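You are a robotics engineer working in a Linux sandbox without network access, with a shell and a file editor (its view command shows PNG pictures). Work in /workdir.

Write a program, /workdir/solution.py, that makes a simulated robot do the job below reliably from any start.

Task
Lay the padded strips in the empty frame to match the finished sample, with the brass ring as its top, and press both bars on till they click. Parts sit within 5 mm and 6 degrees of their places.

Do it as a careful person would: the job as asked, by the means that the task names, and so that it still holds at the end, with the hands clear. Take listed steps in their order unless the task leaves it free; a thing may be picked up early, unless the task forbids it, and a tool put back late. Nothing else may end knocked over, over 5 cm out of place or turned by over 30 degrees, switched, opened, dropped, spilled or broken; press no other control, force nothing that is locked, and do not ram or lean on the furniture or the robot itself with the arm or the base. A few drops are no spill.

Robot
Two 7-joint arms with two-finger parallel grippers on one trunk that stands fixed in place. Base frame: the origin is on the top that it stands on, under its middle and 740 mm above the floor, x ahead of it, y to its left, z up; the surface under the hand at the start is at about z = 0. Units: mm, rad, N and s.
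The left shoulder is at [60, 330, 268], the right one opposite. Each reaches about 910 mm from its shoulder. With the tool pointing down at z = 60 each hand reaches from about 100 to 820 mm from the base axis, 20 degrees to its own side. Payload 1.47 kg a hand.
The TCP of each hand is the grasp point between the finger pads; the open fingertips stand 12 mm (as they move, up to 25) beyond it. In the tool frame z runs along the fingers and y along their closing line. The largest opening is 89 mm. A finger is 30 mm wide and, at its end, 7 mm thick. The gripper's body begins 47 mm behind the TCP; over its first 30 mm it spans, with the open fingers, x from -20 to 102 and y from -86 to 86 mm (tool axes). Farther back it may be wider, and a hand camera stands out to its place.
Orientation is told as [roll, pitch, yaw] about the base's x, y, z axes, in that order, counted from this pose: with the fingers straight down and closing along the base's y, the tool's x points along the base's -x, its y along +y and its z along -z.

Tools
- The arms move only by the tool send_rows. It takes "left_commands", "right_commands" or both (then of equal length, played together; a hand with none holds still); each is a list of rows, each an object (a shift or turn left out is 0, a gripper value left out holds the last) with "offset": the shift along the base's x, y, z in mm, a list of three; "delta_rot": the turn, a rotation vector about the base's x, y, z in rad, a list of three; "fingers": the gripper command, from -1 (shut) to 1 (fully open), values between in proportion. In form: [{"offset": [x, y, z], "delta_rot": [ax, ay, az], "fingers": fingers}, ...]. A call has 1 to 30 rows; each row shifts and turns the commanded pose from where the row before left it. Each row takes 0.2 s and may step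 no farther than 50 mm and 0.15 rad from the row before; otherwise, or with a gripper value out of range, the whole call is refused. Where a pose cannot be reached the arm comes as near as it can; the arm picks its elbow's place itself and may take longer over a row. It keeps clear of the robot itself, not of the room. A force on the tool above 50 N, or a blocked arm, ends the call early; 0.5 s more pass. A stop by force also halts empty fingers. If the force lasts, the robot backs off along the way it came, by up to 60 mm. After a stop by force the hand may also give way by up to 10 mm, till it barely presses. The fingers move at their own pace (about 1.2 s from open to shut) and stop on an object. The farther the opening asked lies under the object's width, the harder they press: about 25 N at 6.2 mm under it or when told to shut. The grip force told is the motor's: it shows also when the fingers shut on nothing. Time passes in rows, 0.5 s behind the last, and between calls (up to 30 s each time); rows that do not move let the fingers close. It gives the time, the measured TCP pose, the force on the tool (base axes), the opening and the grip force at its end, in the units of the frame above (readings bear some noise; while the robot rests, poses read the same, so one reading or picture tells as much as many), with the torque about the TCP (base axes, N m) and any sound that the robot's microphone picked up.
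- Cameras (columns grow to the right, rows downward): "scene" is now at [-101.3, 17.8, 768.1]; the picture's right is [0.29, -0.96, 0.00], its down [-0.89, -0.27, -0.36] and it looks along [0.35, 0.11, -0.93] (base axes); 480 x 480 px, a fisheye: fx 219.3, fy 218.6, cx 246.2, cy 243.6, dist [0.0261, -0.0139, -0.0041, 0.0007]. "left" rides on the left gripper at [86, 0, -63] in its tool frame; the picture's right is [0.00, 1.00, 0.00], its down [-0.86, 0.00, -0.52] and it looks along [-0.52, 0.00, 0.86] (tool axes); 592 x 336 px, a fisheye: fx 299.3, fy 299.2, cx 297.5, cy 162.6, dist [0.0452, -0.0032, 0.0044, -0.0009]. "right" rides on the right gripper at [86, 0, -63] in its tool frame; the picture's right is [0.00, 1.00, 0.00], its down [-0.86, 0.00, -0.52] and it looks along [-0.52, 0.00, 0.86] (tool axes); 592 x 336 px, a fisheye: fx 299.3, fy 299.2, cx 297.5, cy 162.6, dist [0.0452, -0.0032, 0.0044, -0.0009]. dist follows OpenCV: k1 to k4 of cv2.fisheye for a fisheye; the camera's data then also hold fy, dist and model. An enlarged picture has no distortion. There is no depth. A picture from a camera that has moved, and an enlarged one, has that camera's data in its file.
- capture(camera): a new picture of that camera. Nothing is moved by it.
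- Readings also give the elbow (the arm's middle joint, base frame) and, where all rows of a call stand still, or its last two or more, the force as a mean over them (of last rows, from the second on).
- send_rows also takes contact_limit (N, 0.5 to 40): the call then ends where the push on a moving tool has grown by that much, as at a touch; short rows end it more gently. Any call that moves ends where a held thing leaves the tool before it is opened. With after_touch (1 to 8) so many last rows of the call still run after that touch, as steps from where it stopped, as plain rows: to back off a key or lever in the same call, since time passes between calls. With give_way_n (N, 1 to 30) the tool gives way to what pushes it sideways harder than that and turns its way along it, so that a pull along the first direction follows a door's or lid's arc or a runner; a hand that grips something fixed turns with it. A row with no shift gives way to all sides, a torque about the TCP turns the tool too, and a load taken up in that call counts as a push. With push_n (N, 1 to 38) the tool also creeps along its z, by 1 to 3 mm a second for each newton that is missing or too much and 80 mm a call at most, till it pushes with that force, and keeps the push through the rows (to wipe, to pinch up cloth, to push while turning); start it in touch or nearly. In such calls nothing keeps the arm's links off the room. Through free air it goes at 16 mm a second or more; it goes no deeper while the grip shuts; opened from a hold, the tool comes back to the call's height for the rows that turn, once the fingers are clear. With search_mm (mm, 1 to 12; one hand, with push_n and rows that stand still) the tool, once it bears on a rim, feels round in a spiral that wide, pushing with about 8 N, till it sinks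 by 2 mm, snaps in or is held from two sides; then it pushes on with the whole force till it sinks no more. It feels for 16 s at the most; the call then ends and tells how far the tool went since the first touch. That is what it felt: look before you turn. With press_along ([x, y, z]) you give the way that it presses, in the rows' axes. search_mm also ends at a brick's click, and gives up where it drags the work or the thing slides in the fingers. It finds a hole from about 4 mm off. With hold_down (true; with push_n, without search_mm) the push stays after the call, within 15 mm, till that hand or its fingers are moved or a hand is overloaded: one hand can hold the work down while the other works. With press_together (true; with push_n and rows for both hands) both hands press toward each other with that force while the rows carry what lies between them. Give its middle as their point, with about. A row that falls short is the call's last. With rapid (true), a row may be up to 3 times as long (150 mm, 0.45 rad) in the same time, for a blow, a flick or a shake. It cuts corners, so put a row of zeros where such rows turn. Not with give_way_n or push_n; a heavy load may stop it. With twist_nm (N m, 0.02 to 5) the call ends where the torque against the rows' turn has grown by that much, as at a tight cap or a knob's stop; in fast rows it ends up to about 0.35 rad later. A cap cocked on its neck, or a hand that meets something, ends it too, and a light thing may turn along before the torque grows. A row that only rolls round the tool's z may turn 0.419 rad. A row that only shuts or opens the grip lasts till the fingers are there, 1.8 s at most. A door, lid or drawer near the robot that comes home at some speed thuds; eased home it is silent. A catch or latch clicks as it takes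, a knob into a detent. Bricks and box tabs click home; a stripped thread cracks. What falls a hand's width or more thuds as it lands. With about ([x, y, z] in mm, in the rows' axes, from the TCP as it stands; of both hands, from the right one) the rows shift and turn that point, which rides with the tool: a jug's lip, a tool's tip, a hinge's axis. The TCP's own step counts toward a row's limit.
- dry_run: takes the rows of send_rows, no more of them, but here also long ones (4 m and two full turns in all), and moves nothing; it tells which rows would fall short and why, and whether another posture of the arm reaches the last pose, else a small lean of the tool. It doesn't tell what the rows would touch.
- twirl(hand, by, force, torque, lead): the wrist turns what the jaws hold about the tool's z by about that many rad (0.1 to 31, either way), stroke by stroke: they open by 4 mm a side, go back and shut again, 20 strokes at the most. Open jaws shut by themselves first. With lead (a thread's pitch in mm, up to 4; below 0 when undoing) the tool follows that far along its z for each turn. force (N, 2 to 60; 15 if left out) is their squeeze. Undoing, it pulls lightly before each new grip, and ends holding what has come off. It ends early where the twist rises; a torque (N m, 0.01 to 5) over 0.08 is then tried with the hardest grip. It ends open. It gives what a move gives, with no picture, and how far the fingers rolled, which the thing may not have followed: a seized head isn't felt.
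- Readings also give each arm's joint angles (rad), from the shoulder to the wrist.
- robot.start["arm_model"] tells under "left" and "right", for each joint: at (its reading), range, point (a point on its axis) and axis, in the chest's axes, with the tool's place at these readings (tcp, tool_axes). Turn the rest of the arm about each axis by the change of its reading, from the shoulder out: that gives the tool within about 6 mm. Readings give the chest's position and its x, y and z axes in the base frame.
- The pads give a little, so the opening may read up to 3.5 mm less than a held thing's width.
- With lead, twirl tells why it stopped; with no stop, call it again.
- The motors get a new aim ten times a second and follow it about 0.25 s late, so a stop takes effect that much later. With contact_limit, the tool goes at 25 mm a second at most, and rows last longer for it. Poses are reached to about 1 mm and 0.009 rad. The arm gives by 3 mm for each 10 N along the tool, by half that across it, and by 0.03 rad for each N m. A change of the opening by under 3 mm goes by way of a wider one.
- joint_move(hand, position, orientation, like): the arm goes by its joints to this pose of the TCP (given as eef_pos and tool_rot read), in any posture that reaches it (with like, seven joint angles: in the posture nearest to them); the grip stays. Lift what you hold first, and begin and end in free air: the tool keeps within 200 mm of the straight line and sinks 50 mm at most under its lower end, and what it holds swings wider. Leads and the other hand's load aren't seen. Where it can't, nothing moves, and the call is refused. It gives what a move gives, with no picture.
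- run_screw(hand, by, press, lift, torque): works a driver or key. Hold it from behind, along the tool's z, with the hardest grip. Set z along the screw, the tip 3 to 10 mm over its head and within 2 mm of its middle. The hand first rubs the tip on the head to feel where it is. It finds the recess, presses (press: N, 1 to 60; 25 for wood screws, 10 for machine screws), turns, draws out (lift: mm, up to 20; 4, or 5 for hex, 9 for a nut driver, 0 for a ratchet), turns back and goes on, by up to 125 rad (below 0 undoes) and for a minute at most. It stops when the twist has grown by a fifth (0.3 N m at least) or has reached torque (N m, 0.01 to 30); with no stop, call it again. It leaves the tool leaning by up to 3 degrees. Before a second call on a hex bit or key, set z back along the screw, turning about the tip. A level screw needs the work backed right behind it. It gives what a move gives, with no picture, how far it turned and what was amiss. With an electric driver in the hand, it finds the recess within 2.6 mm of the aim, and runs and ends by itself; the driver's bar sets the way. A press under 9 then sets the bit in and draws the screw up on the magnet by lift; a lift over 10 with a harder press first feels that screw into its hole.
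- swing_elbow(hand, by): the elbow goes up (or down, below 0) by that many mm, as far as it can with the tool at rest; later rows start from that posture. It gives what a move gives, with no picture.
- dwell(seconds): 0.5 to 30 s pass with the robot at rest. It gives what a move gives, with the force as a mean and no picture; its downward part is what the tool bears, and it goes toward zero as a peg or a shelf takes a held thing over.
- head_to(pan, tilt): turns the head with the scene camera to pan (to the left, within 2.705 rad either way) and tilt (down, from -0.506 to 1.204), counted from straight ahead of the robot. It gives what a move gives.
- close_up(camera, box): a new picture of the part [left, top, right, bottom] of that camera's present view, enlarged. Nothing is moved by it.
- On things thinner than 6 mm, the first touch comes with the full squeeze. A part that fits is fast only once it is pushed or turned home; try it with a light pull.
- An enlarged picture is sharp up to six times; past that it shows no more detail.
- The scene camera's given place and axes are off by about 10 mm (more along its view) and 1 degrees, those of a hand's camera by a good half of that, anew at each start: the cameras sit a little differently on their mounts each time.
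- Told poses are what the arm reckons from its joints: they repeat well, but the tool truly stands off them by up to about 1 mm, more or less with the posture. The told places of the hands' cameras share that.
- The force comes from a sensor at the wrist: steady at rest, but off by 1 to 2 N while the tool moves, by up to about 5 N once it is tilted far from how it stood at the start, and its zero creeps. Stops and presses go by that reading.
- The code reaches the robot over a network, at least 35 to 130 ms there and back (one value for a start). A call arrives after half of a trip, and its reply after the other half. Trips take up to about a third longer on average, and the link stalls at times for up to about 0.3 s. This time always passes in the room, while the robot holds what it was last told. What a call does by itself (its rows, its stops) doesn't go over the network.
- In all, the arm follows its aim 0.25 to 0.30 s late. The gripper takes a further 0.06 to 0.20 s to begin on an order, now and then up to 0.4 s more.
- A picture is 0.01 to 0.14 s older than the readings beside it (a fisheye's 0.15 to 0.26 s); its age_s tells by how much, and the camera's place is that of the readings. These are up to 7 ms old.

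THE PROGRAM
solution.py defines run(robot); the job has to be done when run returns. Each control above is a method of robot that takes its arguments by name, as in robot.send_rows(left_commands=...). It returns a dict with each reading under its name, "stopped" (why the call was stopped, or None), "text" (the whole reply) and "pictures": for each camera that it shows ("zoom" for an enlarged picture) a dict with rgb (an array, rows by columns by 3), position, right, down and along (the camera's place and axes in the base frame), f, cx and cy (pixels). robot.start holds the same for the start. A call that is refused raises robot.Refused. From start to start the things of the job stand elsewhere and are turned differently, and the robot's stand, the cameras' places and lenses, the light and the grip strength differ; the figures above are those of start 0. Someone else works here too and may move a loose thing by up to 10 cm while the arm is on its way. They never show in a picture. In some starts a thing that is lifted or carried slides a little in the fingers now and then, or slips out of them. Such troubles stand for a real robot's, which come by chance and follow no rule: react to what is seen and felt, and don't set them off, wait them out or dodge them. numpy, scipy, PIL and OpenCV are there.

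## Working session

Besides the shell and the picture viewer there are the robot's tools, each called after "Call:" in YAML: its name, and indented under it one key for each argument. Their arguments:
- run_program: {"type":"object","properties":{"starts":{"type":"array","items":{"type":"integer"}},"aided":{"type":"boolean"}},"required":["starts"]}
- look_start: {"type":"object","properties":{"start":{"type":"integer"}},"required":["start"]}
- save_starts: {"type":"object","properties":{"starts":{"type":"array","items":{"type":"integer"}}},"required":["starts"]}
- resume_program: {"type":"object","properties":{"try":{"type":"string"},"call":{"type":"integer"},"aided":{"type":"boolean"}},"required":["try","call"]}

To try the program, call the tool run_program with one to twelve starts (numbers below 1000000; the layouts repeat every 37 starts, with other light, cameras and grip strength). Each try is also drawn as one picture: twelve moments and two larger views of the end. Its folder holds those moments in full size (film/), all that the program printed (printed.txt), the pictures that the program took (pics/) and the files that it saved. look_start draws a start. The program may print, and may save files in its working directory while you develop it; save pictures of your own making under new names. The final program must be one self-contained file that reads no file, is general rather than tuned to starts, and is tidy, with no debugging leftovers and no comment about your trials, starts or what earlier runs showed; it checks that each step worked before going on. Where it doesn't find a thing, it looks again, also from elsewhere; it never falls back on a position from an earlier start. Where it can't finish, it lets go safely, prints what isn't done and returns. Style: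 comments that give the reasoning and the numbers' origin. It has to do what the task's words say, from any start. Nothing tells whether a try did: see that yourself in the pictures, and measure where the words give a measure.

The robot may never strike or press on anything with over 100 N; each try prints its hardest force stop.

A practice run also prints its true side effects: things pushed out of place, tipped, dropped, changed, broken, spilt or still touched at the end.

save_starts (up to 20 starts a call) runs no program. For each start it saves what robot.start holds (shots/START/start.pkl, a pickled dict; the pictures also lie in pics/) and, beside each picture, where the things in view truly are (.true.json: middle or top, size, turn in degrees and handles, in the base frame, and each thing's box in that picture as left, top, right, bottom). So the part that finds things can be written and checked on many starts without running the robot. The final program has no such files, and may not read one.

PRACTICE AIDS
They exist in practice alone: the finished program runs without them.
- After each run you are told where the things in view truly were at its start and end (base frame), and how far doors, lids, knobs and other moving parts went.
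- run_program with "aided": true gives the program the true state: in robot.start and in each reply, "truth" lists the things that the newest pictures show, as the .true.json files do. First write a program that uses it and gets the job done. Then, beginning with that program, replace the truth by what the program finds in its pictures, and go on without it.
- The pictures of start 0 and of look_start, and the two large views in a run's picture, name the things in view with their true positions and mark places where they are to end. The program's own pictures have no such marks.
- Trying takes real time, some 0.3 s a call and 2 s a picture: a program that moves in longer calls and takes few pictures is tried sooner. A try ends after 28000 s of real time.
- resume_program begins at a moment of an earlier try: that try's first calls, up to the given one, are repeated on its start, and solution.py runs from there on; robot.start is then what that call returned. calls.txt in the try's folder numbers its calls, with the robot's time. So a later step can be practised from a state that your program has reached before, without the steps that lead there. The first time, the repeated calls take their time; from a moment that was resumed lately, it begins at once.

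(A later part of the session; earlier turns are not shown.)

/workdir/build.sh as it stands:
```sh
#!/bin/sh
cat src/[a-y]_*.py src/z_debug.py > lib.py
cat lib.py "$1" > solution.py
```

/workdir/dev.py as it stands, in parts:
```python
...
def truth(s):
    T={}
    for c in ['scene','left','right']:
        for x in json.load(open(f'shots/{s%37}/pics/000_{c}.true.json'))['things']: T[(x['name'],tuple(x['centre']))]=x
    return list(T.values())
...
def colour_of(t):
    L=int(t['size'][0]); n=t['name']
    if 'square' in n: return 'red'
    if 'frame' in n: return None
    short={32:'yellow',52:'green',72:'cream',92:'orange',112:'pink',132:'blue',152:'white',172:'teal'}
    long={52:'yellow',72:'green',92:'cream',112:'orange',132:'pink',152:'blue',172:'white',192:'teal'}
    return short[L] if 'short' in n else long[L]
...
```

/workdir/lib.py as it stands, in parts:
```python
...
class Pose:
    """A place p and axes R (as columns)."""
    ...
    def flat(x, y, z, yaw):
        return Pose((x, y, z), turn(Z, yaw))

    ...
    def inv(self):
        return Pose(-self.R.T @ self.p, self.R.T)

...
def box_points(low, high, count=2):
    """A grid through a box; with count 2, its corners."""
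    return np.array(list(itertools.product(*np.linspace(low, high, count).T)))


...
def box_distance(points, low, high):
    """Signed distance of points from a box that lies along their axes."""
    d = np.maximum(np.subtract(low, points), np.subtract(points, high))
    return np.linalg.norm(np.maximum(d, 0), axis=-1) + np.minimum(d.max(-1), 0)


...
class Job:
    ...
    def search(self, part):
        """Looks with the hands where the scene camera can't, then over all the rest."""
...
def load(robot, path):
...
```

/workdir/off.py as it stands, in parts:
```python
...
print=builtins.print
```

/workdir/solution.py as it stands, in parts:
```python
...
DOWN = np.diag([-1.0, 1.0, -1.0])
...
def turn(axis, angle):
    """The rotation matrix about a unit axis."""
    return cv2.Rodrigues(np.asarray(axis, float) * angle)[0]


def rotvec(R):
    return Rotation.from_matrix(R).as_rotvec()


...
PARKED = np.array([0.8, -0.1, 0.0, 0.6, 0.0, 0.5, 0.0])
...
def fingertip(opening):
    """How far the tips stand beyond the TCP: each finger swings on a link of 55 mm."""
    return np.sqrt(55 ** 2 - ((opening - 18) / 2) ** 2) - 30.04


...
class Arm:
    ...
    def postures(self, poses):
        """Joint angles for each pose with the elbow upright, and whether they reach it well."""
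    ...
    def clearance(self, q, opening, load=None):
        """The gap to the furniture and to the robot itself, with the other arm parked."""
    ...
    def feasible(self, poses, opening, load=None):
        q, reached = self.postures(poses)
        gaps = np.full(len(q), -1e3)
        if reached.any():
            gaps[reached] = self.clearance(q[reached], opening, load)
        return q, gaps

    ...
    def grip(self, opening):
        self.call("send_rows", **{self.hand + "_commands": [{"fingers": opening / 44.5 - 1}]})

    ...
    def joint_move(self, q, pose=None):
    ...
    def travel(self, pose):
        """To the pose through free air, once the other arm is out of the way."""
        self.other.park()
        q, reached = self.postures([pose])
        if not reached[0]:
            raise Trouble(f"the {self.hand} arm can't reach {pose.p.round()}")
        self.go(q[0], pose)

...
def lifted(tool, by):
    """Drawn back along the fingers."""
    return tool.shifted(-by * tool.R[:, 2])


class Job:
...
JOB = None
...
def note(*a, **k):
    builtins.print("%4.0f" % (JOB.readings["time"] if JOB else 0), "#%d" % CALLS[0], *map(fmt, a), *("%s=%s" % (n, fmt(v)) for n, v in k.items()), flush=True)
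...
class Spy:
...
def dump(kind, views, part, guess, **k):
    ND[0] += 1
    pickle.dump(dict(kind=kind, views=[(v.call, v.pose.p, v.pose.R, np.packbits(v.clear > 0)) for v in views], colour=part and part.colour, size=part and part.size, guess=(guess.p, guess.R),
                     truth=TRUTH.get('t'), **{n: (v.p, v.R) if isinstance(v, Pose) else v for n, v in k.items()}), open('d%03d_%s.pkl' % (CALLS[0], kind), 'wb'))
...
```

View /workdir/v/a.png

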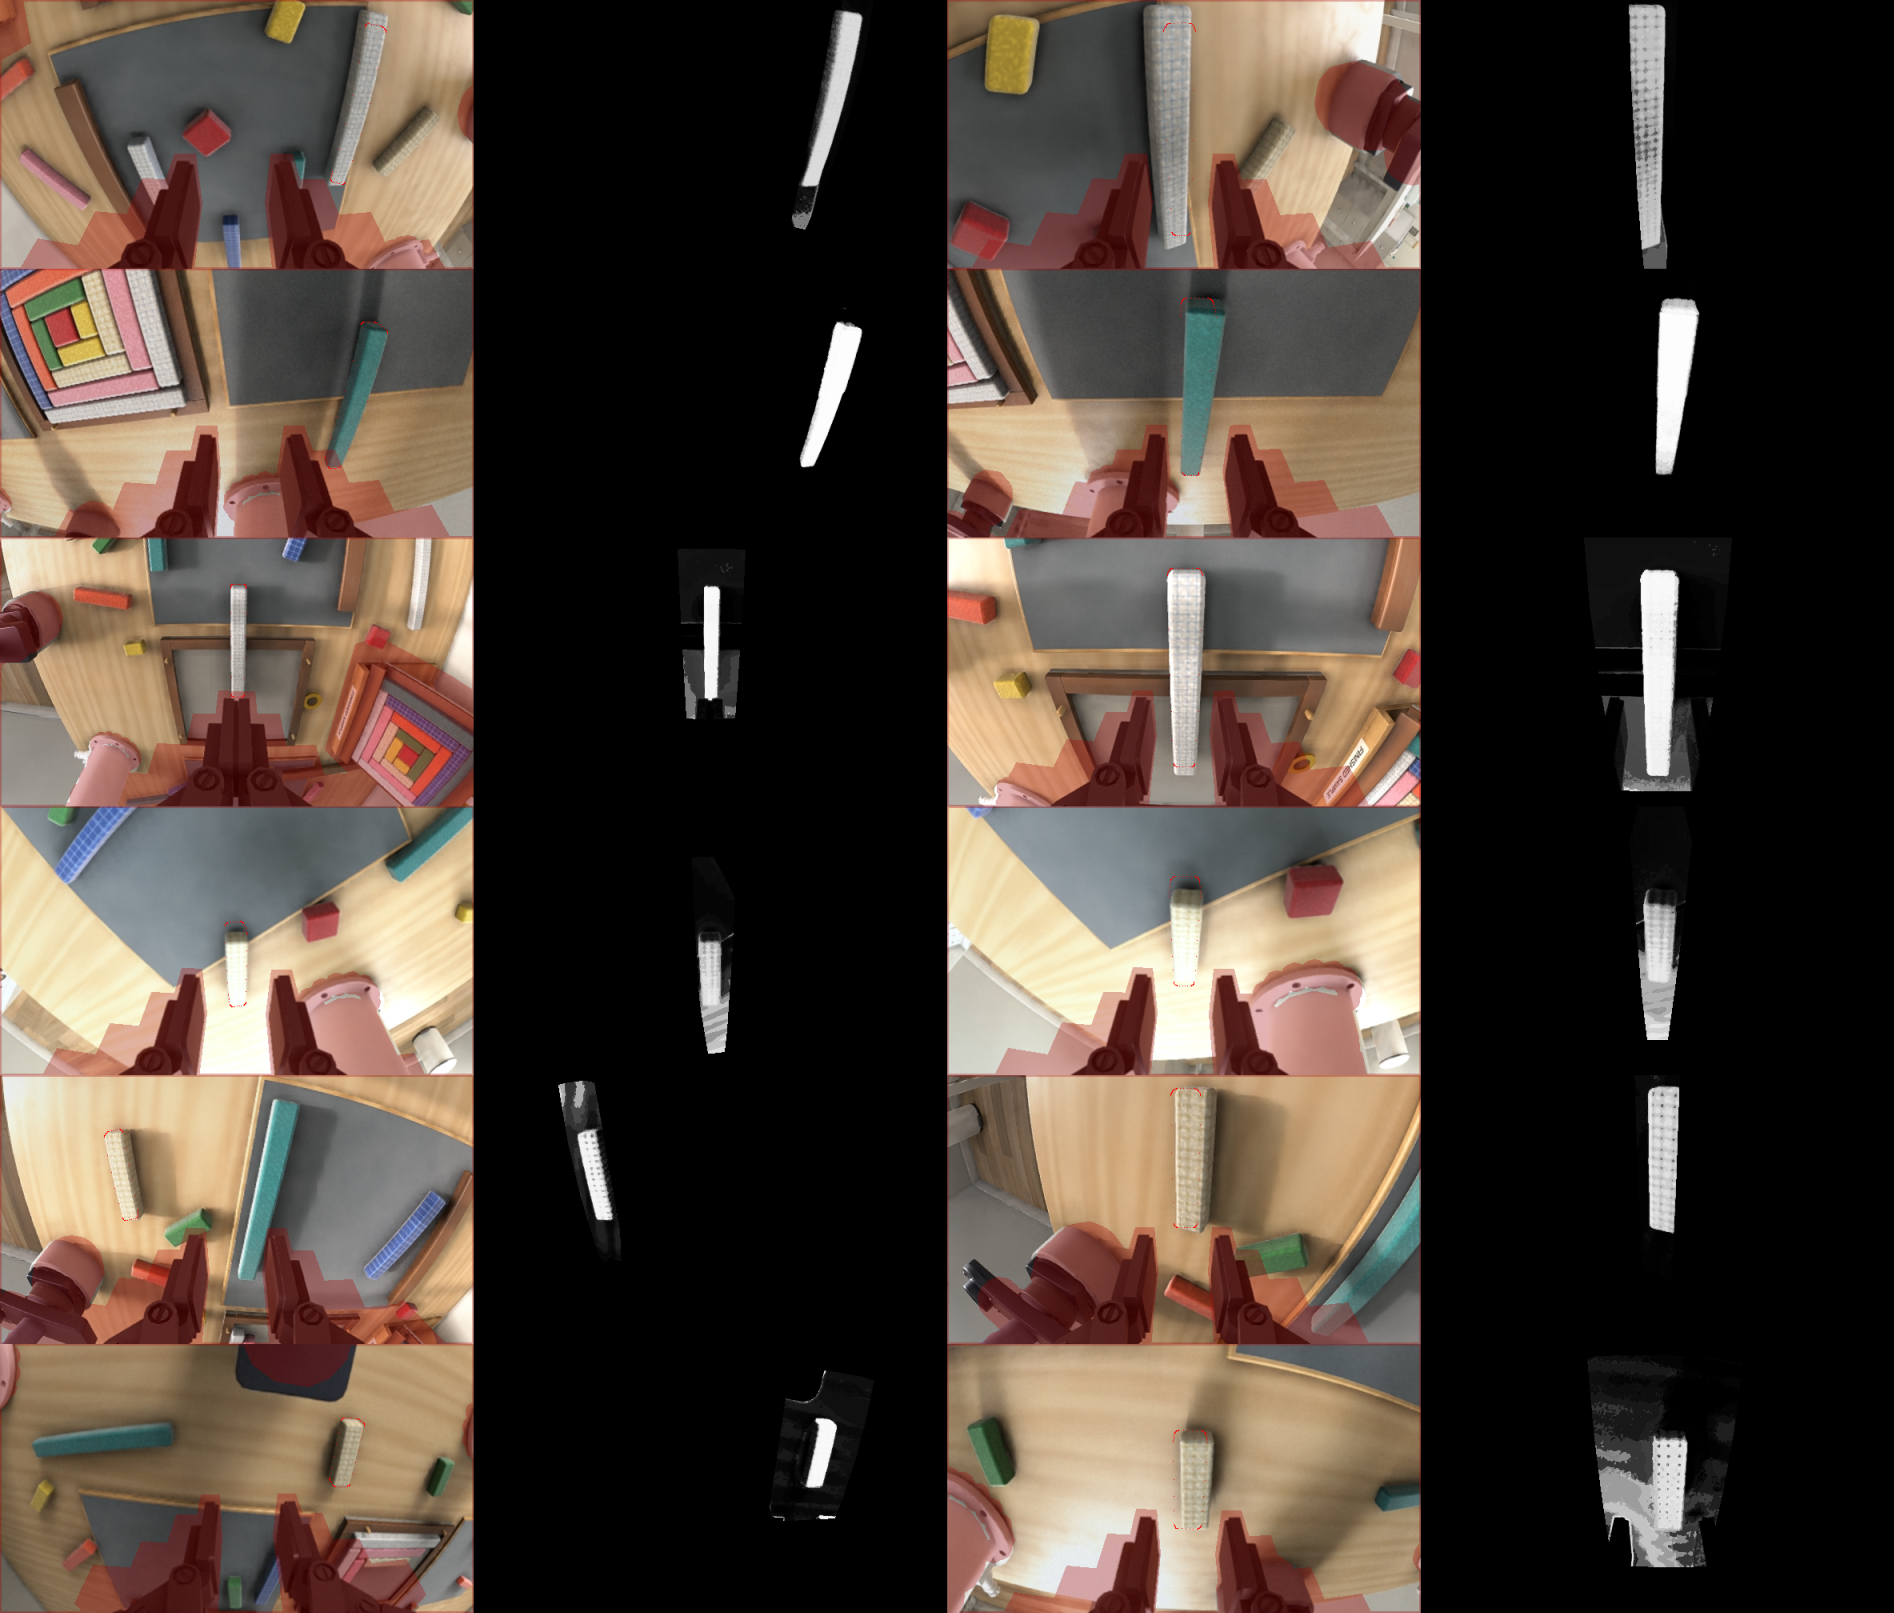

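```bash
cd /workdir && cat > b1.py <<'E'
from off import *
for s in range(37):
    T=[t for t in truth(s) if colour_of(t)]
    out=[]
    P=[]
    for t in T:
        pose=Pose.flat(*t['centre'],np.radians(t['yaw'])); h=np.array(t['size'])/2
        pts=pose(box_points((-h[0],-h[1],0),(h[0],h[1],0),12)[::12]); P.append((pose,h,pts,t))
        for c in ((60,330),(60,-330),(0,0)):
            d=np.linalg.norm(np.array(t['centre'][:2])-c)
            if d<165: out.append('%s%d@(%d,%d) d%d'%(colour_of(t),t['size'][0],*t['centre'][:2],d))
    for a,b in itertools.combinations(P,2):
        d=box_distance(a[0].inv()(b[2])[:,:2],-a[1][:2],a[1][:2]).min()
        if d<16: out.append('[%s%d-%s%d gap %.0f]'%(colour_of(a[3]),a[3]['size'][0],colour_of(b[3]),b[3]['size'][0],d))
    print(s,len(T),'; '.join(out))
E
python b1.py; grep -n "TROUBLE\|refused" runs/028_start45/printed.txt | sed -n 5,22p | cut -c1-260
```

```text
0 15 orange92@(165,275) d118; green52@(195,377) d142; teal172@(149,-28) d151
1 15 blue132@(138,459) d150; red32@(199,245) d162; pink132@(113,-87) d142
2 15 red32@(138,-6) d138
3 15 green52@(153,234) d133; pink132@(211,-264) d164; [white172-red32 gap 15]
4 15 green52@(152,247) d123; [teal192-red32 gap 14]
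5 15 yellow32@(173,405) d135; green52@(162,217) d152; yellow52@(168,-262) d127
6 15 orange92@(150,47) d157; green52@(177,-219) d161; cream92@(121,-78) d143; yellow52@(179,-396) d136; [white172-blue132 gap 13]
7 15 yellow32@(142,-258) d109; orange92@(140,-12) d140; cream72@(168,-436) d151
8 15 red32@(153,329) d93; pink132@(89,3) d89
9 15 cream92@(122,50) d131; yellow52@(156,-443) d148
10 15 orange92@(139,47) d146; red32@(110,-81) d136; cream72@(44,-452) d123
11 15 pink112@(142,408) d113
12 15 yellow32@(188,316) d128; yellow52@(116,31) d120; pink132@(134,-88) d160; [teal192-orange92 gap 15]; [green52-red32 gap 15]
13 15 green52@(139,-194) d157; cream72@(146,-464) d159
14 15 yellow32@(192,345) d132; pink132@(118,-187) d154
15 15 yellow32@(170,270) d125; white172@(155,425) d134; yellow52@(147,72) d163
16 15 teal192@(169,385) d122; blue152@(154,-414) d126
17 15 orange92@(139,-74) d157; yellow52@(186,-232) d159
18 15 cream92@(158,20) d159; blue152@(178,-331) d118
19 15 yellow32@(132,-68) d148; red32@(49,98) d109; [teal192-pink112 gap 16]
20 15 yellow32@(101,125) d160; cream92@(208,387) d158; red32@(207,292) d151; [green52-blue132 gap 15]
21 15 yellow32@(163,-309) d105; white172@(154,30) d156; cream72@(152,-420) d128; [pink112-blue132 gap 16]
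22 15 orange92@(140,-73) d157; teal172@(165,-433) d147; pink132@(167,-205) d164
23 15 yellow32@(152,309) d94; orange92@(105,234) d106; teal172@(104,-83) d133
24 15 yellow32@(71,225) d105; pink112@(113,461) d141; cream72@(206,-274) d156; [teal192-orange92 gap 15]
25 15 green52@(149,275) d104; cream92@(97,205) d130; teal172@(91,54) d105; [pink112-red32 gap 14]
26 15 yellow32@(85,418) d91; orange92@(184,227) d161
27 15 yellow32@(124,67) d140; green52@(181,-314) d122; white152@(97,-129) d161
28 15 white172@(68,141) d156; blue152@(164,-357) d107
29 15 orange92@(150,25) d152
30 15 pink112@(72,181) d149; green52@(136,43) d142; yellow52@(204,-316) d144; [white172-cream92 gap 12]
31 15 green52@(122,438) d124
32 15 cream92@(198,271) d150; blue152@(148,-69) d163; cream72@(56,-187) d143
33 15 green52@(127,-39) d132; cream72@(158,-307) d100
34 15 yellow32@(133,-221) d131; orange92@(97,64) d116; cream92@(143,-25) d145
35 15 orange92@(154,23) d155; cream72@(67,-465) d135; pink132@(152,-453) d153
36 15 yellow32@(171,284) d120; orange92@(191,425) d161; yellow52@(139,-223) d133; cream72@(97,52) d110
80: 302 #226 TROUBLE no hand can get at the cream piece of 92 mm
84: 326 #236 TROUBLE no hand can get at the cream piece of 92 mm
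106: 396 #292 TROUBLE no hand can get at the cream piece of 72 mm
110: 415 #299 TROUBLE no hand can get at the cream piece of 72 mm
126: 483 #348 refused <319.1 -51.4 125.5|-0.003 -0.002 -0.105> <140.3 214.9 89.1|1.000 0.000 0.000> q=[7.4 -1.4 0.8 25.1 0.1 7.7 -22.2] to=[13 5.4 0 25 -2.9 -9 -15.4]
127: 484 #350 refused <284.0 -22.8 125.3|-0.002 0.000 -0.143> <140.3 214.9 89.1|1.000 0.000 0.000> q=[9.1 -1.4 0.3 25.2 0 7.7 -20.6] to=[13 5.4 0 25 -2.9 -9 -15.4]
146: 557 #400 refused <173.3 32.8 124.9|-0.002 -0.004 -1.794> <140.6 214.2 89.5|1.000 0.000 0.000> q=[12 -1.4 0.7 25.1 0.2 7.7 -0.9] to=[13 5.4 0 25 -2.9 -9 -15.4]
147: 558 #402 refused <171.7 33.0 124.6|-0.002 -0.001 -1.415> <140.6 214.2 89.5|1.000 0.000 0.000> q=[12.2 -1.4 0.5 25.2 0.1 7.7 -4.6] to=[13 5.4 0 25 -2.9 -9 -15.4]
163: 612 #440 TROUBLE the right arm fell short: None
167: 627 #451 TROUBLE the fingers didn't get down beside the red piece of 32 mm
171: 643 #462 TROUBLE the fingers didn't get down beside the red piece of 32 mm
175: 666 #475 TROUBLE the fingers didn't get down beside the red piece of 32 mm
177: 686 #486 refused <388.2 123.1 358.2|0.004 -0.002 -1.744> <167.1 337.8 82.7|0.012 -0.204 -2.478> q=[9.2 3.1 0.3 12.7 -0.1 15.6 -4.5] to=[13.7 11.6 0 6.3 1.2 15.1 6.9]
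178: 689 #488 refused <306.3 261.5 125.7|-0.002 0.002 -2.082> <167.1 337.8 82.7|0.012 -0.204 -2.478> q=[11.9 6.8 -0.2 13.7 0.1 10.9 1.1] to=[13.7 11.6 0 6.3 1.2 15.1 6.9]
179: 690 #490 refused <243.8 313.8 124.8|-0.002 0.000 -2.250> <167.1 337.8 82.7|0.012 -0.204 -2.478> q=[13.1 8.1 -0.2 11.6 0.2 11.7 3.9] to=[13.7 11.6 0 6.3 1.2 15.1 6.9]
180: 690 #490 TROUBLE joint_move was refused: it found no way there; nothing moved
184: 712 #502 TROUBLE the fingers didn't get down beside the red piece of 32 mm
186: 724 #510 refused <262.2 337.7 140.5|0.000 0.000 2.250> <168.4 315.2 82.3|0.034 -0.240 2.227> q=[12.6 9.6 0.3 8.4 -0.2 13.3 21.8] to=[13.5 6.9 0 15.2 2.8 8.2 20.8]
```

```bash
cd /workdir && cp solution.py /tmp/sol_keep.py && cat > x2.py <<'E'

def run(robot):
    global JOB
    job = JOB = Job(Spy(robot))
    for a in job.arms: a.joint_move(PARKED)
    out=[]
    L,R=job.arms
    shown=0
    for arm,place,hover,width in ((R,(153,329),(260,290,170),32),(L,(153,329),(330,329,170),32),(L,(85,418),(150,600,170),20),(R,(89,3),(250,-60,170),20),(R,(49,98),(230,120,170),32),(L,(49,98),(230,120,170),32)):
        for yaw in np.arange(0,2*np.pi,np.pi/6):
            hv=Pose.flat(*hover,yaw)@Pose(R=DOWN)
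            if arm.feasible([hv],width+12)[1][0]<5: continue
            try:
                arm.travel(hv); arm.grip(width+12)
            except Trouble as e:
                print(e); continue
            for lean in (0,0.2,-0.2,0.4,-0.4,0.6,-0.6,0.85,-0.85):
                tool=lifted(Pose.flat(*place,18-5.5,yaw)@Pose(R=turn(Y,lean)@DOWN),fingertip(width))
                q,reached=arm.postures([tool]); gap=arm.clearance(q,width+12)[0]
                if gap<-25: continue
                rows=[];last=arm.aim
                for p in (lifted(tool,45),tool):
                    rows.append({'offset':(p.p-last.p).tolist(),'delta_rot':rotvec(p.R@last.R.T).tolist()}); last=p
                t0=time.time()
                r=robot.dry_run(**{arm.hand+'_commands':rows})
                if shown<6: shown+=1; builtins.print({k:v for k,v in r.items() if k!='pictures'},time.time()-t0)
                out.append(dict(hand=arm.hand,place=place,yaw=yaw,lean=lean,width=width,tool=(tool.p,tool.R),q=q[0],reached=reached[0],gap=gap,text=r['text'],q0=arm.q,t=time.time()-t0))
        pickle.dump(out,open('dry.pkl','wb'))
    pickle.dump({k:v for k,v in robot.start.items() if k!='pictures'},open('start.pkl','wb'))
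    note('END',len(out))
    builtins.print('\n'*3000)
E
./build.sh x2.py
```

```text
(no output)
```

Call:
run_program:
  starts: [45]
  aided: true

```text
start 45: the program ran to its end; ended at 251 s after 578 calls; force stops 0; side effects: none; picture: runs/029_start45/film.png
truly, at the start (base frame, mm): patchwork frame middle [367.0, 137.0, 11.0], turned -89.0 degrees; long padded strip middle [241.0, 458.0, 17.0], turned -87.0 degrees; short padded strip middle [281.0, 267.0, 10.0], turned -9.0 degrees; short padded strip middle [288.0, 490.0, 17.0], turned -87.0 degrees; short padded strip middle [295.0, 356.0, 17.0], turned -87.0 degrees; long padded strip middle [433.0, 447.0, 17.0], turned -83.0 degrees; short padded strip middle [442.0, 576.0, 17.0], turned 7.0 degrees; long padded strip middle [176.0, 87.0, 9.0], turned -124.0 degrees; short padded strip middle [382.0, 415.0, 17.0], turned 96.0 degrees; padded square middle [153.0, 329.0, 9.0], turned -52.0 degrees; short padded strip middle [216.0, -81.0, 16.0], turned -98.0 degrees; long padded strip middle [481.0, 5.0, 10.0], turned 178.0 degrees; long padded strip middle [347.0, -230.0, 17.0], turned 146.0 degrees; short padded strip middle [404.0, -334.0, 10.0], turned -160.0 degrees; long padded strip middle [89.0, 3.0, 9.0], turned 103.0 degrees; long padded strip middle [291.0, -386.0, 9.0], turned 48.0 degrees
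truly, at the end (base frame, mm): patchwork frame middle [367.0, 137.0, 11.0], turned -89.0 degrees; long padded strip middle [241.0, 458.0, 17.0], turned -87.0 degrees; short padded strip middle [281.0, 267.0, 10.0], turned -9.0 degrees; short padded strip middle [288.0, 490.0, 17.0], turned -87.0 degrees; short padded strip middle [295.0, 356.0, 17.0], turned -87.0 degrees; long padded strip middle [433.0, 447.0, 17.0], turned -83.0 degrees; short padded strip middle [442.0, 576.0, 17.0], turned 7.0 degrees; long padded strip middle [176.0, 87.0, 9.0], turned -124.0 degrees; short padded strip middle [382.0, 415.0, 17.0], turned 96.0 degrees; padded square middle [153.0, 329.0, 9.0], turned -52.0 degrees; short padded strip middle [216.0, -81.0, 16.0], turned -98.0 degrees; long padded strip middle [481.0, 5.0, 10.0], turned 178.0 degrees; long padded strip middle [347.0, -230.0, 17.0], turned 146.0 degrees; short padded strip middle [404.0, -334.0, 10.0], turned -160.0 degrees; long padded strip middle [89.0, 3.0, 9.0], turned 103.0 degrees; long padded strip middle [291.0, -386.0, 9.0], turned 48.0 degrees
```

```bash
cd /workdir && head -c 3500 runs/029_start45/printed.txt; python - <<'E'
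import pickle,collections,re
D=pickle.load(open('/workdir/runs/029_start45/dry.pkl','rb'))
print(len(D), sum(d['t'] for d in D)/len(D))
c=collections.Counter(re.sub(r'-?[\d.]+','#',d['text']) for d in D)
for k,v in c.most_common(20): print(v,k[:400])
E
```

```text
{'stopped': None, 'text': "right hand would fall short: row 2 (row 2: the arm would meet the robot's body; short by 17.0 mm and 0.0 rad; no clear posture reaches the last pose from here; it does with the tool turned by [0.157, 0.192, -0.105] rad about the base axes)", 'right hand would fall short': "row 2 (row 2: the arm would meet the robot's body; short by 17.0 mm and 0.0 rad; no clear posture reaches the last pose from here; it does with the tool turned by [0.157, 0.192, -0.105] rad about the base axes)", 'truth': [{'name': 'patchwork frame', 'centre': [367.0, 137.0, 11.0], 'size': [225.0, 256.0, 22.0], 'yaw': -89.0, 'tilt': 0, 'foot_top_z': [0.0, 22.0]}, {'name': 'long padded strip', 'centre': [241.0, 458.0, 17.0], 'size': [192.0, 20.0, 18.0], 'yaw': -87.0, 'tilt': 0, 'foot_top_z': [8.0, 26.0]}, {'name': 'short padded strip', 'centre': [281.0, 267.0, 10.0], 'size': [32.0, 20.0, 18.0], 'yaw': -9.0, 'tilt': 90, 'foot_top_z': [0.0, 20.0]}, {'name': 'short padded strip', 'centre': [288.0, 490.0, 17.0], 'size': [112.0, 20.0, 18.0], 'yaw': -87.0, 'tilt': 0, 'foot_top_z': [8.0, 26.0]}, {'name': 'short padded strip', 'centre': [295.0, 356.0, 17.0], 'size': [92.0, 20.0, 18.0], 'yaw': -87.0, 'tilt': 0, 'foot_top_z': [8.0, 26.0]}, {'name': 'long padded strip', 'centre': [433.0, 447.0, 17.0], 'size': [172.0, 20.0, 18.0], 'yaw': -83.0, 'tilt': 0, 'foot_top_z': [8.0, 26.0]}, {'name': 'short padded strip', 'centre': [442.0, 576.0, 17.0], 'size': [132.0, 20.0, 18.0], 'yaw': 7.0, 'tilt': 0, 'foot_top_z': [8.0, 26.0]}, {'name':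 'long padded strip', 'centre': [176.0, 87.0, 9.0], 'size': [92.0, 20.0, 18.0], 'yaw': -124.0, 'tilt': 0, 'foot_top_z': [0.0, 18.0]}, {'name': 'short padded strip', 'centre': [382.0, 415.0, 17.0], 'size': [152.0, 20.0, 18.0], 'yaw': 96.0, 'tilt': 0, 'foot_top_z': [8.0, 26.0]}, {'name': 'padded square', 'centre': [153.0, 329.0, 9.0], 'size': [32.0, 32.0, 18.0], 'yaw': -52.0, 'tilt': 0, 'foot_top_z': [0.0, 18.0]}, {'name': 'short padded strip', 'centre': [216.0, -81.0, 16.0], 'size': [172.0, 20.0, 18.0], 'yaw': -98.0, 'tilt': 20, 'foot_top_z': [-1.0, 32.0]}, {'name': 'long padded strip', 'centre': [481.0, 5.0, 10.0], 'size': [52.0, 20.0, 18.0], 'yaw': 178.0, 'tilt': 90, 'foot_top_z': [0.0, 20.0]}, {'name': 'long padded strip', 'centre': [347.0, -230.0, 17.0], 'size': [152.0, 20.0, 18.0], 'yaw': 146.0, 'tilt': 0, 'foot_top_z': [8.0, 26.0]}, {'name': 'short padded strip', 'centre': [404.0, -334.0, 10.0], 'size': [72.0, 20.0, 18.0], 'yaw': -160.0, 'tilt': 90, 'foot_top_z': [0.0, 20.0]}, {'name': 'long padded strip', 'centre': [89.0, 3.0, 9.0], 'size': [132.0, 20.0, 18.0], 'yaw': 103.0, 'tilt': 0, 'foot_top_z': [0.0, 18.0]}, {'name': 'long padded strip', 'centre': [291.0, -386.0, 9.0], 'size': [112.0, 20.0, 18.0], 'yaw': 48.0, 'tilt': 0, 'foot_top_z': [0.0, 18.0]}]} 1.2014567852020264
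{'stopped': None, 'text': 'right hand would fall short: row 1, 2 (row 1: the arm is stretched; short by 25.0 mm and 0.157 rad; no clear posture reaches the last pose from here; it does with the tool turned by [0.175, 0.0, -0.192] rad about the base axes)', 'right hand would fall short': 'row 1, 2 (row 1: the arm is stretched; short by 25.0 mm and 0.157 rad; no clear posture reaches the last pose from here; it does with the tool turned by [0.175, 0.0, -0.192] rad about the base axes)', 'truth': [{'name': 'patchwork frame', 'centre': [367.0, 137.0, 11.0], 'size': [225.0, 256.0, 22.0], 'yaw': -89.0, 'tilt': 0, 'foot_top_z': [0.0, 22.0]}, {'name': 'long pad433 0.4515486859284152
170 every row is in reach
72 left hand would fall short: row #, # (row #: the arm would meet the robot's body; short by # mm and # rad; no clear posture reaches the last pose from here)
61 left hand would fall short: row #, # (row #: joint #, # at its end (# is at the shoulder); short by # mm and # rad; no clear posture reaches the last pose from here)
18 right hand would fall short: row #, # (row #: the arm would meet the robot's body; short by # mm and # rad; no clear posture reaches the last pose from here)
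18 left hand would fall short: row # (row #: the arm would meet the robot's body; short by # mm and # rad; no clear posture reaches the last pose from here)
17 left hand would fall short: row # (row #: the arm would meet the robot's body; short by # mm and # rad; no clear posture reaches the last pose from here; it does with the tool turned by [#, #, #] rad about the base axes)
9 right hand would fall short: row # (row #: the arm would meet the robot's body; short by # mm and # rad; no clear posture reaches the last pose from here; it does with the tool turned by [#, #, #] rad about the base axes)
9 right hand would fall short: row #, # (row #: the arm is stretched; short by # mm and # rad; no clear posture reaches the last pose from here)
8 right hand would fall short: row #, # (row #: the arm would meet the other arm; short by # mm and # rad; no clear posture reaches the last pose from here)
8 right hand would fall short: row # (row #: the arm would meet the robot's body; short by # mm and # rad; no clear posture reaches the last pose from here)
6 left hand would fall short: row #, # (row #: joint # at its end (# is at the shoulder); short by # mm and # rad; no clear posture reaches the last pose from here)
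5 left hand would fall short: row #, # (row #: joint # at its end (# is at the shoulder); short by # mm and # rad; another posture of the arm reaches the last pose)
4 right hand would fall short: row #, # (row #: the arm would meet the other arm; short by # mm and # rad; no clear posture reaches the last pose from here; it does with the tool turned by [#, #, #] rad about the base axes)
4 left hand would fall short: row #, # (row #: joint # at its end (# is at the shoulder); short by # mm and # rad; no clear posture reaches the last pose from here; it does with the tool turned by [#, #, #] rad about the base axes)
4 left hand would fall short: row #, # (row #: joint #, # at its end (# is at the shoulder); short by # mm and # rad; another posture of the arm reaches the last pose)
3 left hand would fall short: row # (row #: the arm would meet the robot's body; short by # mm and # rad; another posture of the arm reaches the last pose)
3 left hand would fall short: row #, # (row #: joint #, # at its end (# is at the shoulder); short by # mm and # rad; no clear posture reaches the last pose from here; it does with the tool turned by [#, #, #] rad about the base axes)
3 right hand would fall short: row # (row #: the arm would meet the other arm; short by # mm and # rad; another posture of the arm reaches the last pose)
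2 right hand would fall short: row #, # (row #: the arm is stretched; short by # mm and # rad; no clear posture reaches the last pose from here; it does with the tool turned by [#, #, #] rad about the base axes)
2 left hand would fall short: row #, # (row #: the arm would meet the robot's body; short by # mm and # rad; no clear posture reaches the last pose from here; it does with the tool turned by [#, #, #] rad about the base axes)
```

```bash
cd /workdir && python - <<'E'
import pickle,collections,re,numpy as np
D=pickle.load(open('/workdir/runs/029_start45/dry.pkl','rb'))
S=pickle.load(open('/workdir/runs/029_start45/start.pkl','rb'))
print(S['arm_model']['left']['range'])
G=collections.OrderedDict()
for d in D: G.setdefault((d['hand'],d['place']),{}).setdefault(round(np.degrees(d['yaw'])),{})[d['lean']]=d
leans=(-0.85,-0.6,-0.4,-0.2,0,0.2,0.4,0.6,0.85)
for k,g in G.items():
    print(k,'  '.join('%9s'%l for l in leans))
    for yaw,row in g.items():
        s=''
        for l in leans:
            d=row.get(l)
            if d is None: s+=' '*11; continue
            t=d['text']; m=re.search(r'short by ([\d.]+)',t)
            code='OK' if 'every' in t else ('B' if "robot's body" in t else 'O' if 'other arm' in t else 'J' if 'joint' in t else 'S')+'%d'%float(m.group(1))+('*' if 'another posture' in t else '')
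            s+='%6s%s%-4d'%(code,'/' if d['reached'] else '!',round(d['gap']))
        print('   %3d'%yaw,' '*14,s)
E
```

```text
[[-3.05433, 3.05433], [-2.02458, 2.05949], [-3.05433, 3.05433], [-0.05236, 3.15905], [-3.05433, 3.05433], [-1.65806, 3.10669], [-3.05433, 3.05433]]
('right', (153, 329))     -0.85       -0.6       -0.4       -0.2          0        0.2        0.4        0.6       0.85
     0                                                                                                B17/-3     S25!2   
    30                                                                                     S43!-12    S76!1     S100!1   
    90                   B24!-5     B31/-10    B46/-19                                                                   
   120                   B37/0       B6/0      B17/0      B24/-4     O36/-17                                             
   150                    OK/1      B24/1      B38/1      O10/0      O42/-15                                             
   180                   S25!2       OK/2       OK/2      B42/-1     O42/-23                                             
   210                  S100!1      S76!1      S43!1      B13/0      O39/-14                                             
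   240                  S126!1     S103!-7     S73!-15    B39/-5     B60/-18                                             
   270                                                                                     B48/-19    B31/-10    B25/-5  
   300                                                               B42/-17    B24/-4     B17/0       B6/0      B37/0   
   330                                                                                     O32/-18    B24/-1      OK/1   
('left', (153, 329))     -0.85       -0.6       -0.4       -0.2          0        0.2        0.4        0.6       0.85
    30                  J158!-12   J135!-10   J109!-8                B68!-9     B47!-5     B23!-2     B25!-1     B15!1   
    60                   B92!-4     B84!-5     J73!-8     J64!-8     J49!-9     J23!-8     B16!-2      B7!0      B39!0   
    90                   B24/-1     B28!-2     B48!-5     B56!-8     B59!-9     B59!-8     B54!-6     B39!-2     B25!-1  
   120                   B37/0       B6!0      B15!-1     B23!-7     J49!-9     J71!-9     J87!-23    J98!-6     B99!-4  
   150                  B14*/1      B24/1      B38!1       B9!-5     J49!-9     J86!-9    J115!-15   J139!-10   J164!-5  
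   180                    OK/3       OK/2       OK!1      B42!-5     J49!-9     J90!-9    J121!-10   J166!-9    J190!-9  
   210                   B15/1      B25/1      B39!0       B9!-5     J49!-9                          J135!-10   J158!-5  
   240                   B39/0       B7!0      B16!-2     J23!-8     J49!-9     J64!-8     J73!-8     B84!-5     B94!-4  
   270                   B25/-1     B39!-2     B54!-6     B59!-8     B59!-9     B56!-8     B48!-5     B28!-2     B24!-1  
   300                   B99!-4     J98!-6     J87!-23               J49!-9     J29!-7     B15!-1      B6!0      B37!0   
   330                  B177!-14   B152!-10   B132!-9    B111!-9     B80!-9     B51!-5     B24!-2     B24!-1    B14*!1   
('left', (85, 418))     -0.85       -0.6       -0.4       -0.2          0        0.2        0.4        0.6       0.85
     0                   B47!-2     B70!-3     J65!-9     J63!-8     J50!-11    B37!-9     B14!-3     B46!0      B32!0   
    30                  B171!-5    J131!-9    B127!-9     J83!-8     J63!-12    J33!-6     B15!-2     B14!0       OK!1   
    90                  J175!-20   J147!-9    B128!-9    B111!-7     B89!-11    B63!-5     B29!-3     B13!-1      OK!2   
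   120                  J125!-5    J110!-9     J94!-9                J50!-10    B22!-21    B11!-1     B15!0       OK!1   
   150                   B54!-2     B60!-3     B58!-9                J50!-9     J34!-17     B9!-4     B32!0      B14!0   
   180                   B32/0      B46!0      B14!-3     B37!-9     J50!-9     J63!-8     J65!-9     B68!-3     B47!-2  
   210                    OK/1       OK!1      B30!0      J44!-6     J50!-9     J83!-8    B127!-9    B146!-9    B171!-5  
   240                    OK/2       OK/2       OK!1      B41!-5     J50!-9     J92!-16   J125!-16   J152!-8    J180!-8  
   270                    OK/2       OK/2       OK!1      B41!-5     J50!-9     J90!-7    J120!-8    J147!-9    J175!-7  
   300                    OK/1       OK!1       OK!-1      J7!-21    J50!-9                J94!-9    J110!-9    J125!-5  
   330                   B14/0      B32!0       B8!-4     J34!-17    J50!-10               B58!-9     B58!-3     B57!-2  
('right', (89, 3))     -0.85       -0.6       -0.4       -0.2          0        0.2        0.4        0.6       0.85
     0                                                                                      OK/-21     OK/-8      OK/16  
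    30                                                                OK/-24     OK/-18     OK/-16     OK/-6      OK/15  
    90                  B90*!-3    B55*!-4     B14!-17                                      OK!-12     OK!-1    O20*!1   
   120                    OK/11      OK/9       OK/2       OK/-13                                     B44!-17    O37!-21 
   150                    OK/17      OK/15      OK/7       OK/-9      OK/-24                                             
   180                    OK/27      OK/24      OK/8       OK/-11                                                        
   210                    OK/18      OK/16      OK/8       OK/-10     OK/-24                                             
   240                    OK/11      OK/10      OK/4       OK/-11     OK/-24                           B7!-20    B11!-25 
   270                  O19*/1       OK/-1      OK/-12                                     B14!-17     OK!-4    B23*!-3  
   300                   O37/-21    B44/-17                                      OK/-13     OK/-1      OK/2       OK/11  
   330                                                                OK/-24     OK/-16     OK/-12     OK/-5      OK/14  
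('right', (49, 98))     -0.85       -0.6       -0.4       -0.2          0        0.2        0.4        0.6       0.85
     0                                                     OK/-11     OK/2       OK/6       OK/13      OK/24      OK/26  
    30                                                     OK/-12     OK/2       OK/12      OK/27      OK/32      OK/35  
    90                                                                           OK!-16    O37!-20                       
   120                   B46!-18    B44/-17    B22/-9      OK/-1      OK/1       OK/6      O59/-16                       
   150                    OK/7       OK/-2      OK/-3      OK/2       OK/8       OK/3       OK/-19                       
   180                    OK/26      OK/24      OK/13      OK/6       OK/2       OK/-11                                  
   210                    OK/35      OK/32      OK/31      OK/28      OK/11      OK/-12                                  
   240                  O13*/0       OK/1       OK/13      OK/37      OK/11      OK/-6                                   
   270                                         O37/-20     OK/22      OK/11      OK/-13                                  
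   300                                         O59/-16     OK/16      OK/11      OK/5      B22/-9     B44/-17    B46!-18 
   330                                          OK/-19     OK/3       OK/8       OK/2       OK/-3      OK/-2      OK/7   
('left', (49, 98))     -0.85       -0.6       -0.4       -0.2          0        0.2        0.4        0.6       0.85
     0                   B25/-12    B32/-5     B22/0       OK/4       OK!2       OK!6       OK/13      OK/24      OK!26  
    30                                                     OK/-3      OK!2       OK!1       OK!0       OK!0       OK!2   
    60                                                                           OK!-9    J43*!-4    J67*!-3     J80!-6  
    90                                                                           OK!-16   J71*!-5    J102!-10   J142!-23 
   120                   B46/-18    B42/-17   B23*/-4      OK/-1      OK!1       OK!0      J65!0    J113*!0    J147*!0   
   150                    OK/7       OK/-2      OK/-3      OK/2       OK!8       OK!4       OK!11      OK!13      OK!15  
   180                    OK/26      OK/24      OK/13      OK!6       OK!2       OK/4      B22/0      B32/-5     B25!-12 
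   210                    OK/2       OK!0       OK!0       OK!1       OK!15      OK/4                                    
   240                  J80*!-6    J65*!-3    J43*!-4     J7*!-1      OK!16      OK/-5                                   
   270                  J142!-23   J122!-10   B98*!-5    B53*!-1      OK!11      OK!-13                                  
   330                    OK/15      OK!13      OK!11      OK!4       OK!8       OK/2       OK/-3      OK/-2      OK!7   
```

```bash
cd /workdir && cat > b2.py <<'E'
from off import *
import re
from scipy.optimize import differential_evolution
D=pickle.load(open('/workdir/runs/029_start45/dry.pkl','rb'))
rows=[]
for d in D:
    t=d['text']; tool=Pose(*d['tool'])
    if 'every' in t: rows+= [(tool,0.,d),(lifted(tool,45),0.,d)]
    elif ("robot's body" in t or 'other arm' in t) and d['reached']:
        k=int(re.search(r'\(row (\d)',t).group(1)); s,a=map(float,re.search(r'short by ([\d.]+) mm and ([\d.]+)',t).groups())
        rows.append((lifted(tool,45) if k==1 else tool,s,d))
        if k==2: rows.append((lifted(tool,45),0.,d))
        col=np.array([60,330 if d['place'][1]>50 else -330])
        loc=rows[-1 if k==1 else -2][0]; c=loc.inv()(np.array([*col,loc.p[2]]))
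        print(d['hand'],d['place'],round(np.degrees(d['yaw'])),d['lean'],'row',k,t.split(': ')[2][:38],s,a,'d=%.0f'%np.linalg.norm(loc.p[:2]-col),c.round())
E
python b2.py | head -70
```

```text
right (153, 329) 0 0.6 row 2 the arm would meet the robot's body; s 17.0 0.0 d=107 [88.  1. 60.]
right (153, 329) 90 -0.4 row 1 the arm would meet the robot's body; s 46.0 0.122 d=97 [-26.  93.  11.]
right (153, 329) 90 -0.6 row 1 the arm would meet the robot's body; s 31.0 0.122 d=101 [-33.  93.  23.]
right (153, 329) 120 0 row 1 the arm would meet the other arm; shor 36.0 0.0 d=93 [-47.  80.   0.]
right (153, 329) 120 -0.2 row 1 the arm would meet the robot's body; s 24.0 0.035 d=101 [-60.  80.  12.]
right (153, 329) 120 -0.4 row 1 the arm would meet the robot's body; s 17.0 0.052 d=109 [-69.  80.  29.]
right (153, 329) 120 -0.6 row 1 the arm would meet the robot's body; s 6.0 0.017 d=118 [-71.  80.  49.]
right (153, 329) 120 -0.85 row 2 the arm would meet the robot's body; s 37.0 0.0 d=104 [-43.  80.  49.]
right (153, 329) 150 0 row 1 the arm would meet the other arm; shor 42.0 0.0 d=93 [-81.  46.   0.]
right (153, 329) 150 -0.2 row 1 the arm would meet the other arm; shor 10.0 0.017 d=105 [-93.  46.  19.]
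right (153, 329) 150 -0.4 row 2 the arm would meet the robot's body; s 38.0 0.0 d=101 [-83.  46.  35.]
right (153, 329) 150 -0.6 row 2 the arm would meet the robot's body; s 24.0 0.0 d=105 [-78.  46.  54.]
right (153, 329) 180 0 row 1 the arm would meet the other arm; shor 42.0 0.0 d=93 [-93.  -1.   0.]
right (153, 329) 180 -0.2 row 2 the arm would meet the robot's body; s 42.0 0.0 d=98 [-96.  -1.  19.]
right (153, 329) 210 0 row 1 the arm would meet the other arm; shor 39.0 0.0 d=93 [-80. -47.   0.]
right (153, 329) 210 -0.2 row 1 the arm would meet the robot's body; s 13.0 0.017 d=105 [-92. -47.  19.]
right (153, 329) 240 0 row 1 the arm would meet the robot's body; s 60.0 0.0 d=93 [-46. -81.   0.]
right (153, 329) 240 -0.2 row 1 the arm would meet the robot's body; s 39.0 0.052 d=101 [-58. -81.  12.]
right (153, 329) 270 0.4 row 1 the arm would meet the robot's body; s 48.0 0.14 d=97 [ 26. -93.  11.]
right (153, 329) 270 0.6 row 1 the arm would meet the robot's body; s 31.0 0.122 d=101 [ 33. -93.  23.]
right (153, 329) 270 0.85 row 1 the arm would meet the robot's body; s 25.0 0.14 d=107 [ 35. -93.  40.]
right (153, 329) 300 0 row 1 the arm would meet the robot's body; s 42.0 0.0 d=93 [ 47. -80.   0.]
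right (153, 329) 300 0.2 row 1 the arm would meet the robot's body; s 24.0 0.035 d=101 [ 60. -80.  12.]
right (153, 329) 300 0.4 row 1 the arm would meet the robot's body; s 17.0 0.052 d=109 [ 69. -80.  29.]
right (153, 329) 300 0.6 row 1 the arm would meet the robot's body; s 6.0 0.017 d=118 [ 71. -80.  49.]
right (153, 329) 300 0.85 row 2 the arm would meet the robot's body; s 37.0 0.0 d=104 [ 43. -80.  49.]
right (153, 329) 330 0.4 row 1 the arm would meet the other arm; shor 32.0 0.105 d=117 [100. -46.  42.]
right (153, 329) 330 0.6 row 2 the arm would meet the robot's body; s 24.0 0.0 d=105 [ 78. -46.  54.]
left (153, 329) 90 -0.85 row 1 the arm would meet the robot's body; s 24.0 0.087 d=107 [-35.  93.  40.]
left (153, 329) 120 -0.85 row 2 the arm would meet the robot's body; s 37.0 0.0 d=104 [-43.  80.  49.]
left (153, 329) 150 -0.6 row 2 the arm would meet the robot's body; s 24.0 0.0 d=105 [-78.  46.  54.]
left (153, 329) 150 -0.85 row 2 the arm would meet the robot's body; s 14.0 0.0 d=109 [-66.  46.  75.]
left (153, 329) 210 -0.6 row 2 the arm would meet the robot's body; s 25.0 0.0 d=105 [-77. -47.  53.]
left (153, 329) 210 -0.85 row 2 the arm would meet the robot's body; s 15.0 0.0 d=109 [-65. -47.  74.]
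left (153, 329) 240 -0.85 row 2 the arm would meet the robot's body; s 39.0 0.0 d=103 [-42. -81.  48.]
left (153, 329) 270 -0.85 row 1 the arm would meet the robot's body; s 25.0 0.105 d=106 [-34. -93.  38.]
left (85, 418) 180 -0.85 row 2 the arm would meet the robot's body; s 32.0 0.0 d=98 [-29.  88.  33.]
left (85, 418) 330 -0.85 row 2 the arm would meet the robot's body; s 14.0 0.0 d=98 [-27. -89.  31.]
right (89, 3) 270 -0.85 row 1 the arm would meet the other arm; shor 19.0 0.07 d=387 [-254.  -29.  290.]
right (89, 3) 300 -0.6 row 2 the arm would meet the robot's body; s 44.0 0.0 d=346 [-238. -192.  163.]
right (89, 3) 300 -0.85 row 1 the arm would meet the other arm; shor 37.0 0.122 d=379 [-215. -192.  245.]
right (49, 98) 120 0.4 row 1 the arm would meet the other arm; shor 59.0 0.122 d=210 [-155. -126.  -66.]
right (49, 98) 120 -0.4 row 2 the arm would meet the robot's body; s 22.0 0.0 d=240 [-189. -126.   80.]
right (49, 98) 120 -0.6 row 2 the arm would meet the robot's body; s 44.0 0.0 d=244 [-173. -126.  118.]
right (49, 98) 240 -0.85 row 1 the arm would meet the other arm; shor 13.0 0.052 d=187 [ 102. -106. -116.]
right (49, 98) 270 -0.4 row 1 the arm would meet the other arm; shor 37.0 0.07 d=205 [189.  11. -80.]
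right (49, 98) 300 0.4 row 2 the arm would meet the robot's body; s 22.0 0.0 d=240 [189. 126.  80.]
right (49, 98) 300 -0.4 row 1 the arm would meet the other arm; shor 59.0 0.122 d=210 [155. 126. -66.]
right (49, 98) 300 0.6 row 2 the arm would meet the robot's body; s 44.0 0.0 d=244 [173. 126. 118.]
left (49, 98) 0 -0.4 row 2 the arm would meet the robot's body; s 22.0 0.0 d=233 [-19. 232.   8.]
left (49, 98) 0 -0.6 row 2 the arm would meet the robot's body; s 32.0 0.0 d=233 [-21. 232.  14.]
left (49, 98) 0 -0.85 row 2 the arm would meet the robot's body; s 25.0 0.0 d=234 [-19. 232.  22.]
left (49, 98) 120 -0.4 row 2 the arm would meet the robot's body; s 23.0 0.0 d=240 [-189. -126.   80.]
left (49, 98) 120 -0.6 row 2 the arm would meet the robot's body; s 42.0 0.0 d=244 [-173. -126.  118.]
left (49, 98) 120 -0.85 row 2 the arm would meet the robot's body; s 46.0 0.017 d=248 [-141. -126.  161.]
left (49, 98) 180 0.4 row 2 the arm would meet the robot's body; s 22.0 0.0 d=233 [  19. -232.    8.]
left (49, 98) 180 0.6 row 2 the arm would meet the robot's body; s 32.0 0.0 d=233 [  21. -232.   14.]
```

```bash
cd /workdir && cat fake.py; ls runs/*/prep.pkl | wc -l; cat t20.py | head -40; cat build.sh final.sh res.sh ed.py
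```

```text
from off import *
class Fake:
    class Refused(Exception): pass
    def __init__(s): s.start={}
def job_of(path):
    j=load(Fake(),path); lib.JOB=j; return j
def parked(j):
    for a in j.arms:
        j.readings[a.hand+'_joint angles']=PARKED.copy(); t=a.tool_at(PARKED)
        j.readings[a.hand+'_eef_pos']=t.p; j.readings[a.hand+'_tool_rot']=Rotation.from_matrix(t.R@DOWN).as_euler('xyz'); j.readings[a.hand+'_gripper_width']=34; a.aim=t
30
from fake import *
import sys
def chart_of(run,k=7):
    j=job_of(run+'/prep.pkl'); parked(j)
    fs=[os.path.basename(f)[:-4] for f in sorted(glob.glob(run+'/pics/*zoom.png'))][k:k+3]
    V=[View(pics(run,f)[0],j.scene_mount) for f in fs]
    body = np.vstack([POLE] + [arm.body() for arm in j.arms])
    for v in V: v.block_balls(body[:, :3], body[:, 3] + 8); j.block_sample(v)
    j.chart=Chart(V,(-40,-1020),(820,1020)); return j,V
def flat(ch):
    im=np.zeros(ch.points.shape,np.float32)
    for i,v in enumerate(ch.views): m=(ch.source==i)&ch.seen; im[m]=sample(v.rgb,v.project(ch.points))[m]
    return im.astype(np.uint8)
if __name__=='__main__':
    j,V=chart_of(sys.argv[1]); ch=j.chart
    g=lambda a:np.dstack([a*255]*3).astype(np.uint8)
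    im=flat(ch)
    for pose,lo,hi in j.furniture: m=np.abs(box_distance(pose.inv()(ch.points),lo,hi))<2; im[m]=(255,0,0)
    sheet([x[::-1,::-1] for x in (im,g(ch.like['wood']),g(ch.like['white']))],1)
    for xy in ((622,66),(542,-456),(341,162),(437,152)):
        p=np.array([(*xy,16.)])+(0,0,0)
        for v in V:
            if v.shows(v.project(p))[0]: print(xy,sample(v.colour,v.project(p+box_points((-8,-8,0),(8,8,0),3)[::3])).round(2)[[2,4,6]].tolist())
    for b in j.blobs(ch,'white'): print(fmt(b.pose),b.length,b.cut)
#!/bin/sh
cat src/[a-y]_*.py src/z_debug.py > lib.py
cat lib.py "$1" > solution.py
#!/bin/sh
cat src/[a-y]_*.py | grep -v '^\s*\(note\|dump\|peek\|save\)(' > ${1:-solution.py}
python3 -m py_compile ${1:-solution.py}
#!/bin/sh
# res.sh run pNN [stop-after-count]  -> builds a resume program and prints the call number
sed "s/RUN/$1/; s/PKL/$2/" r2.py > /tmp/r.py
[ -n "$3" ] && sed -i "s/^    job.work()/    job.parts[$3:] = []\n    job.work()/" /tmp/r.py
./build.sh /tmp/r.py
python3 -c "import pickle; print('call', pickle.load(open('runs/$1/$2.pkl','rb'))['call'])"

def sub(path,pairs):
    path='/workdir/src/'+path
    s=open(path).read()
    for a,b in pairs:
        assert s.count(a)==1,(path,a,s.count(a))
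        s=s.replace(a,b)
    open(path,'w').write(s)
def between(path,a,b,new):
    path='/workdir/src/'+path
    s=open(path).read(); i=s.index(a); j=s.index(b,i+1) if b else len(s)
    open(path,'w').write(s[:i]+new+s[j:])
```

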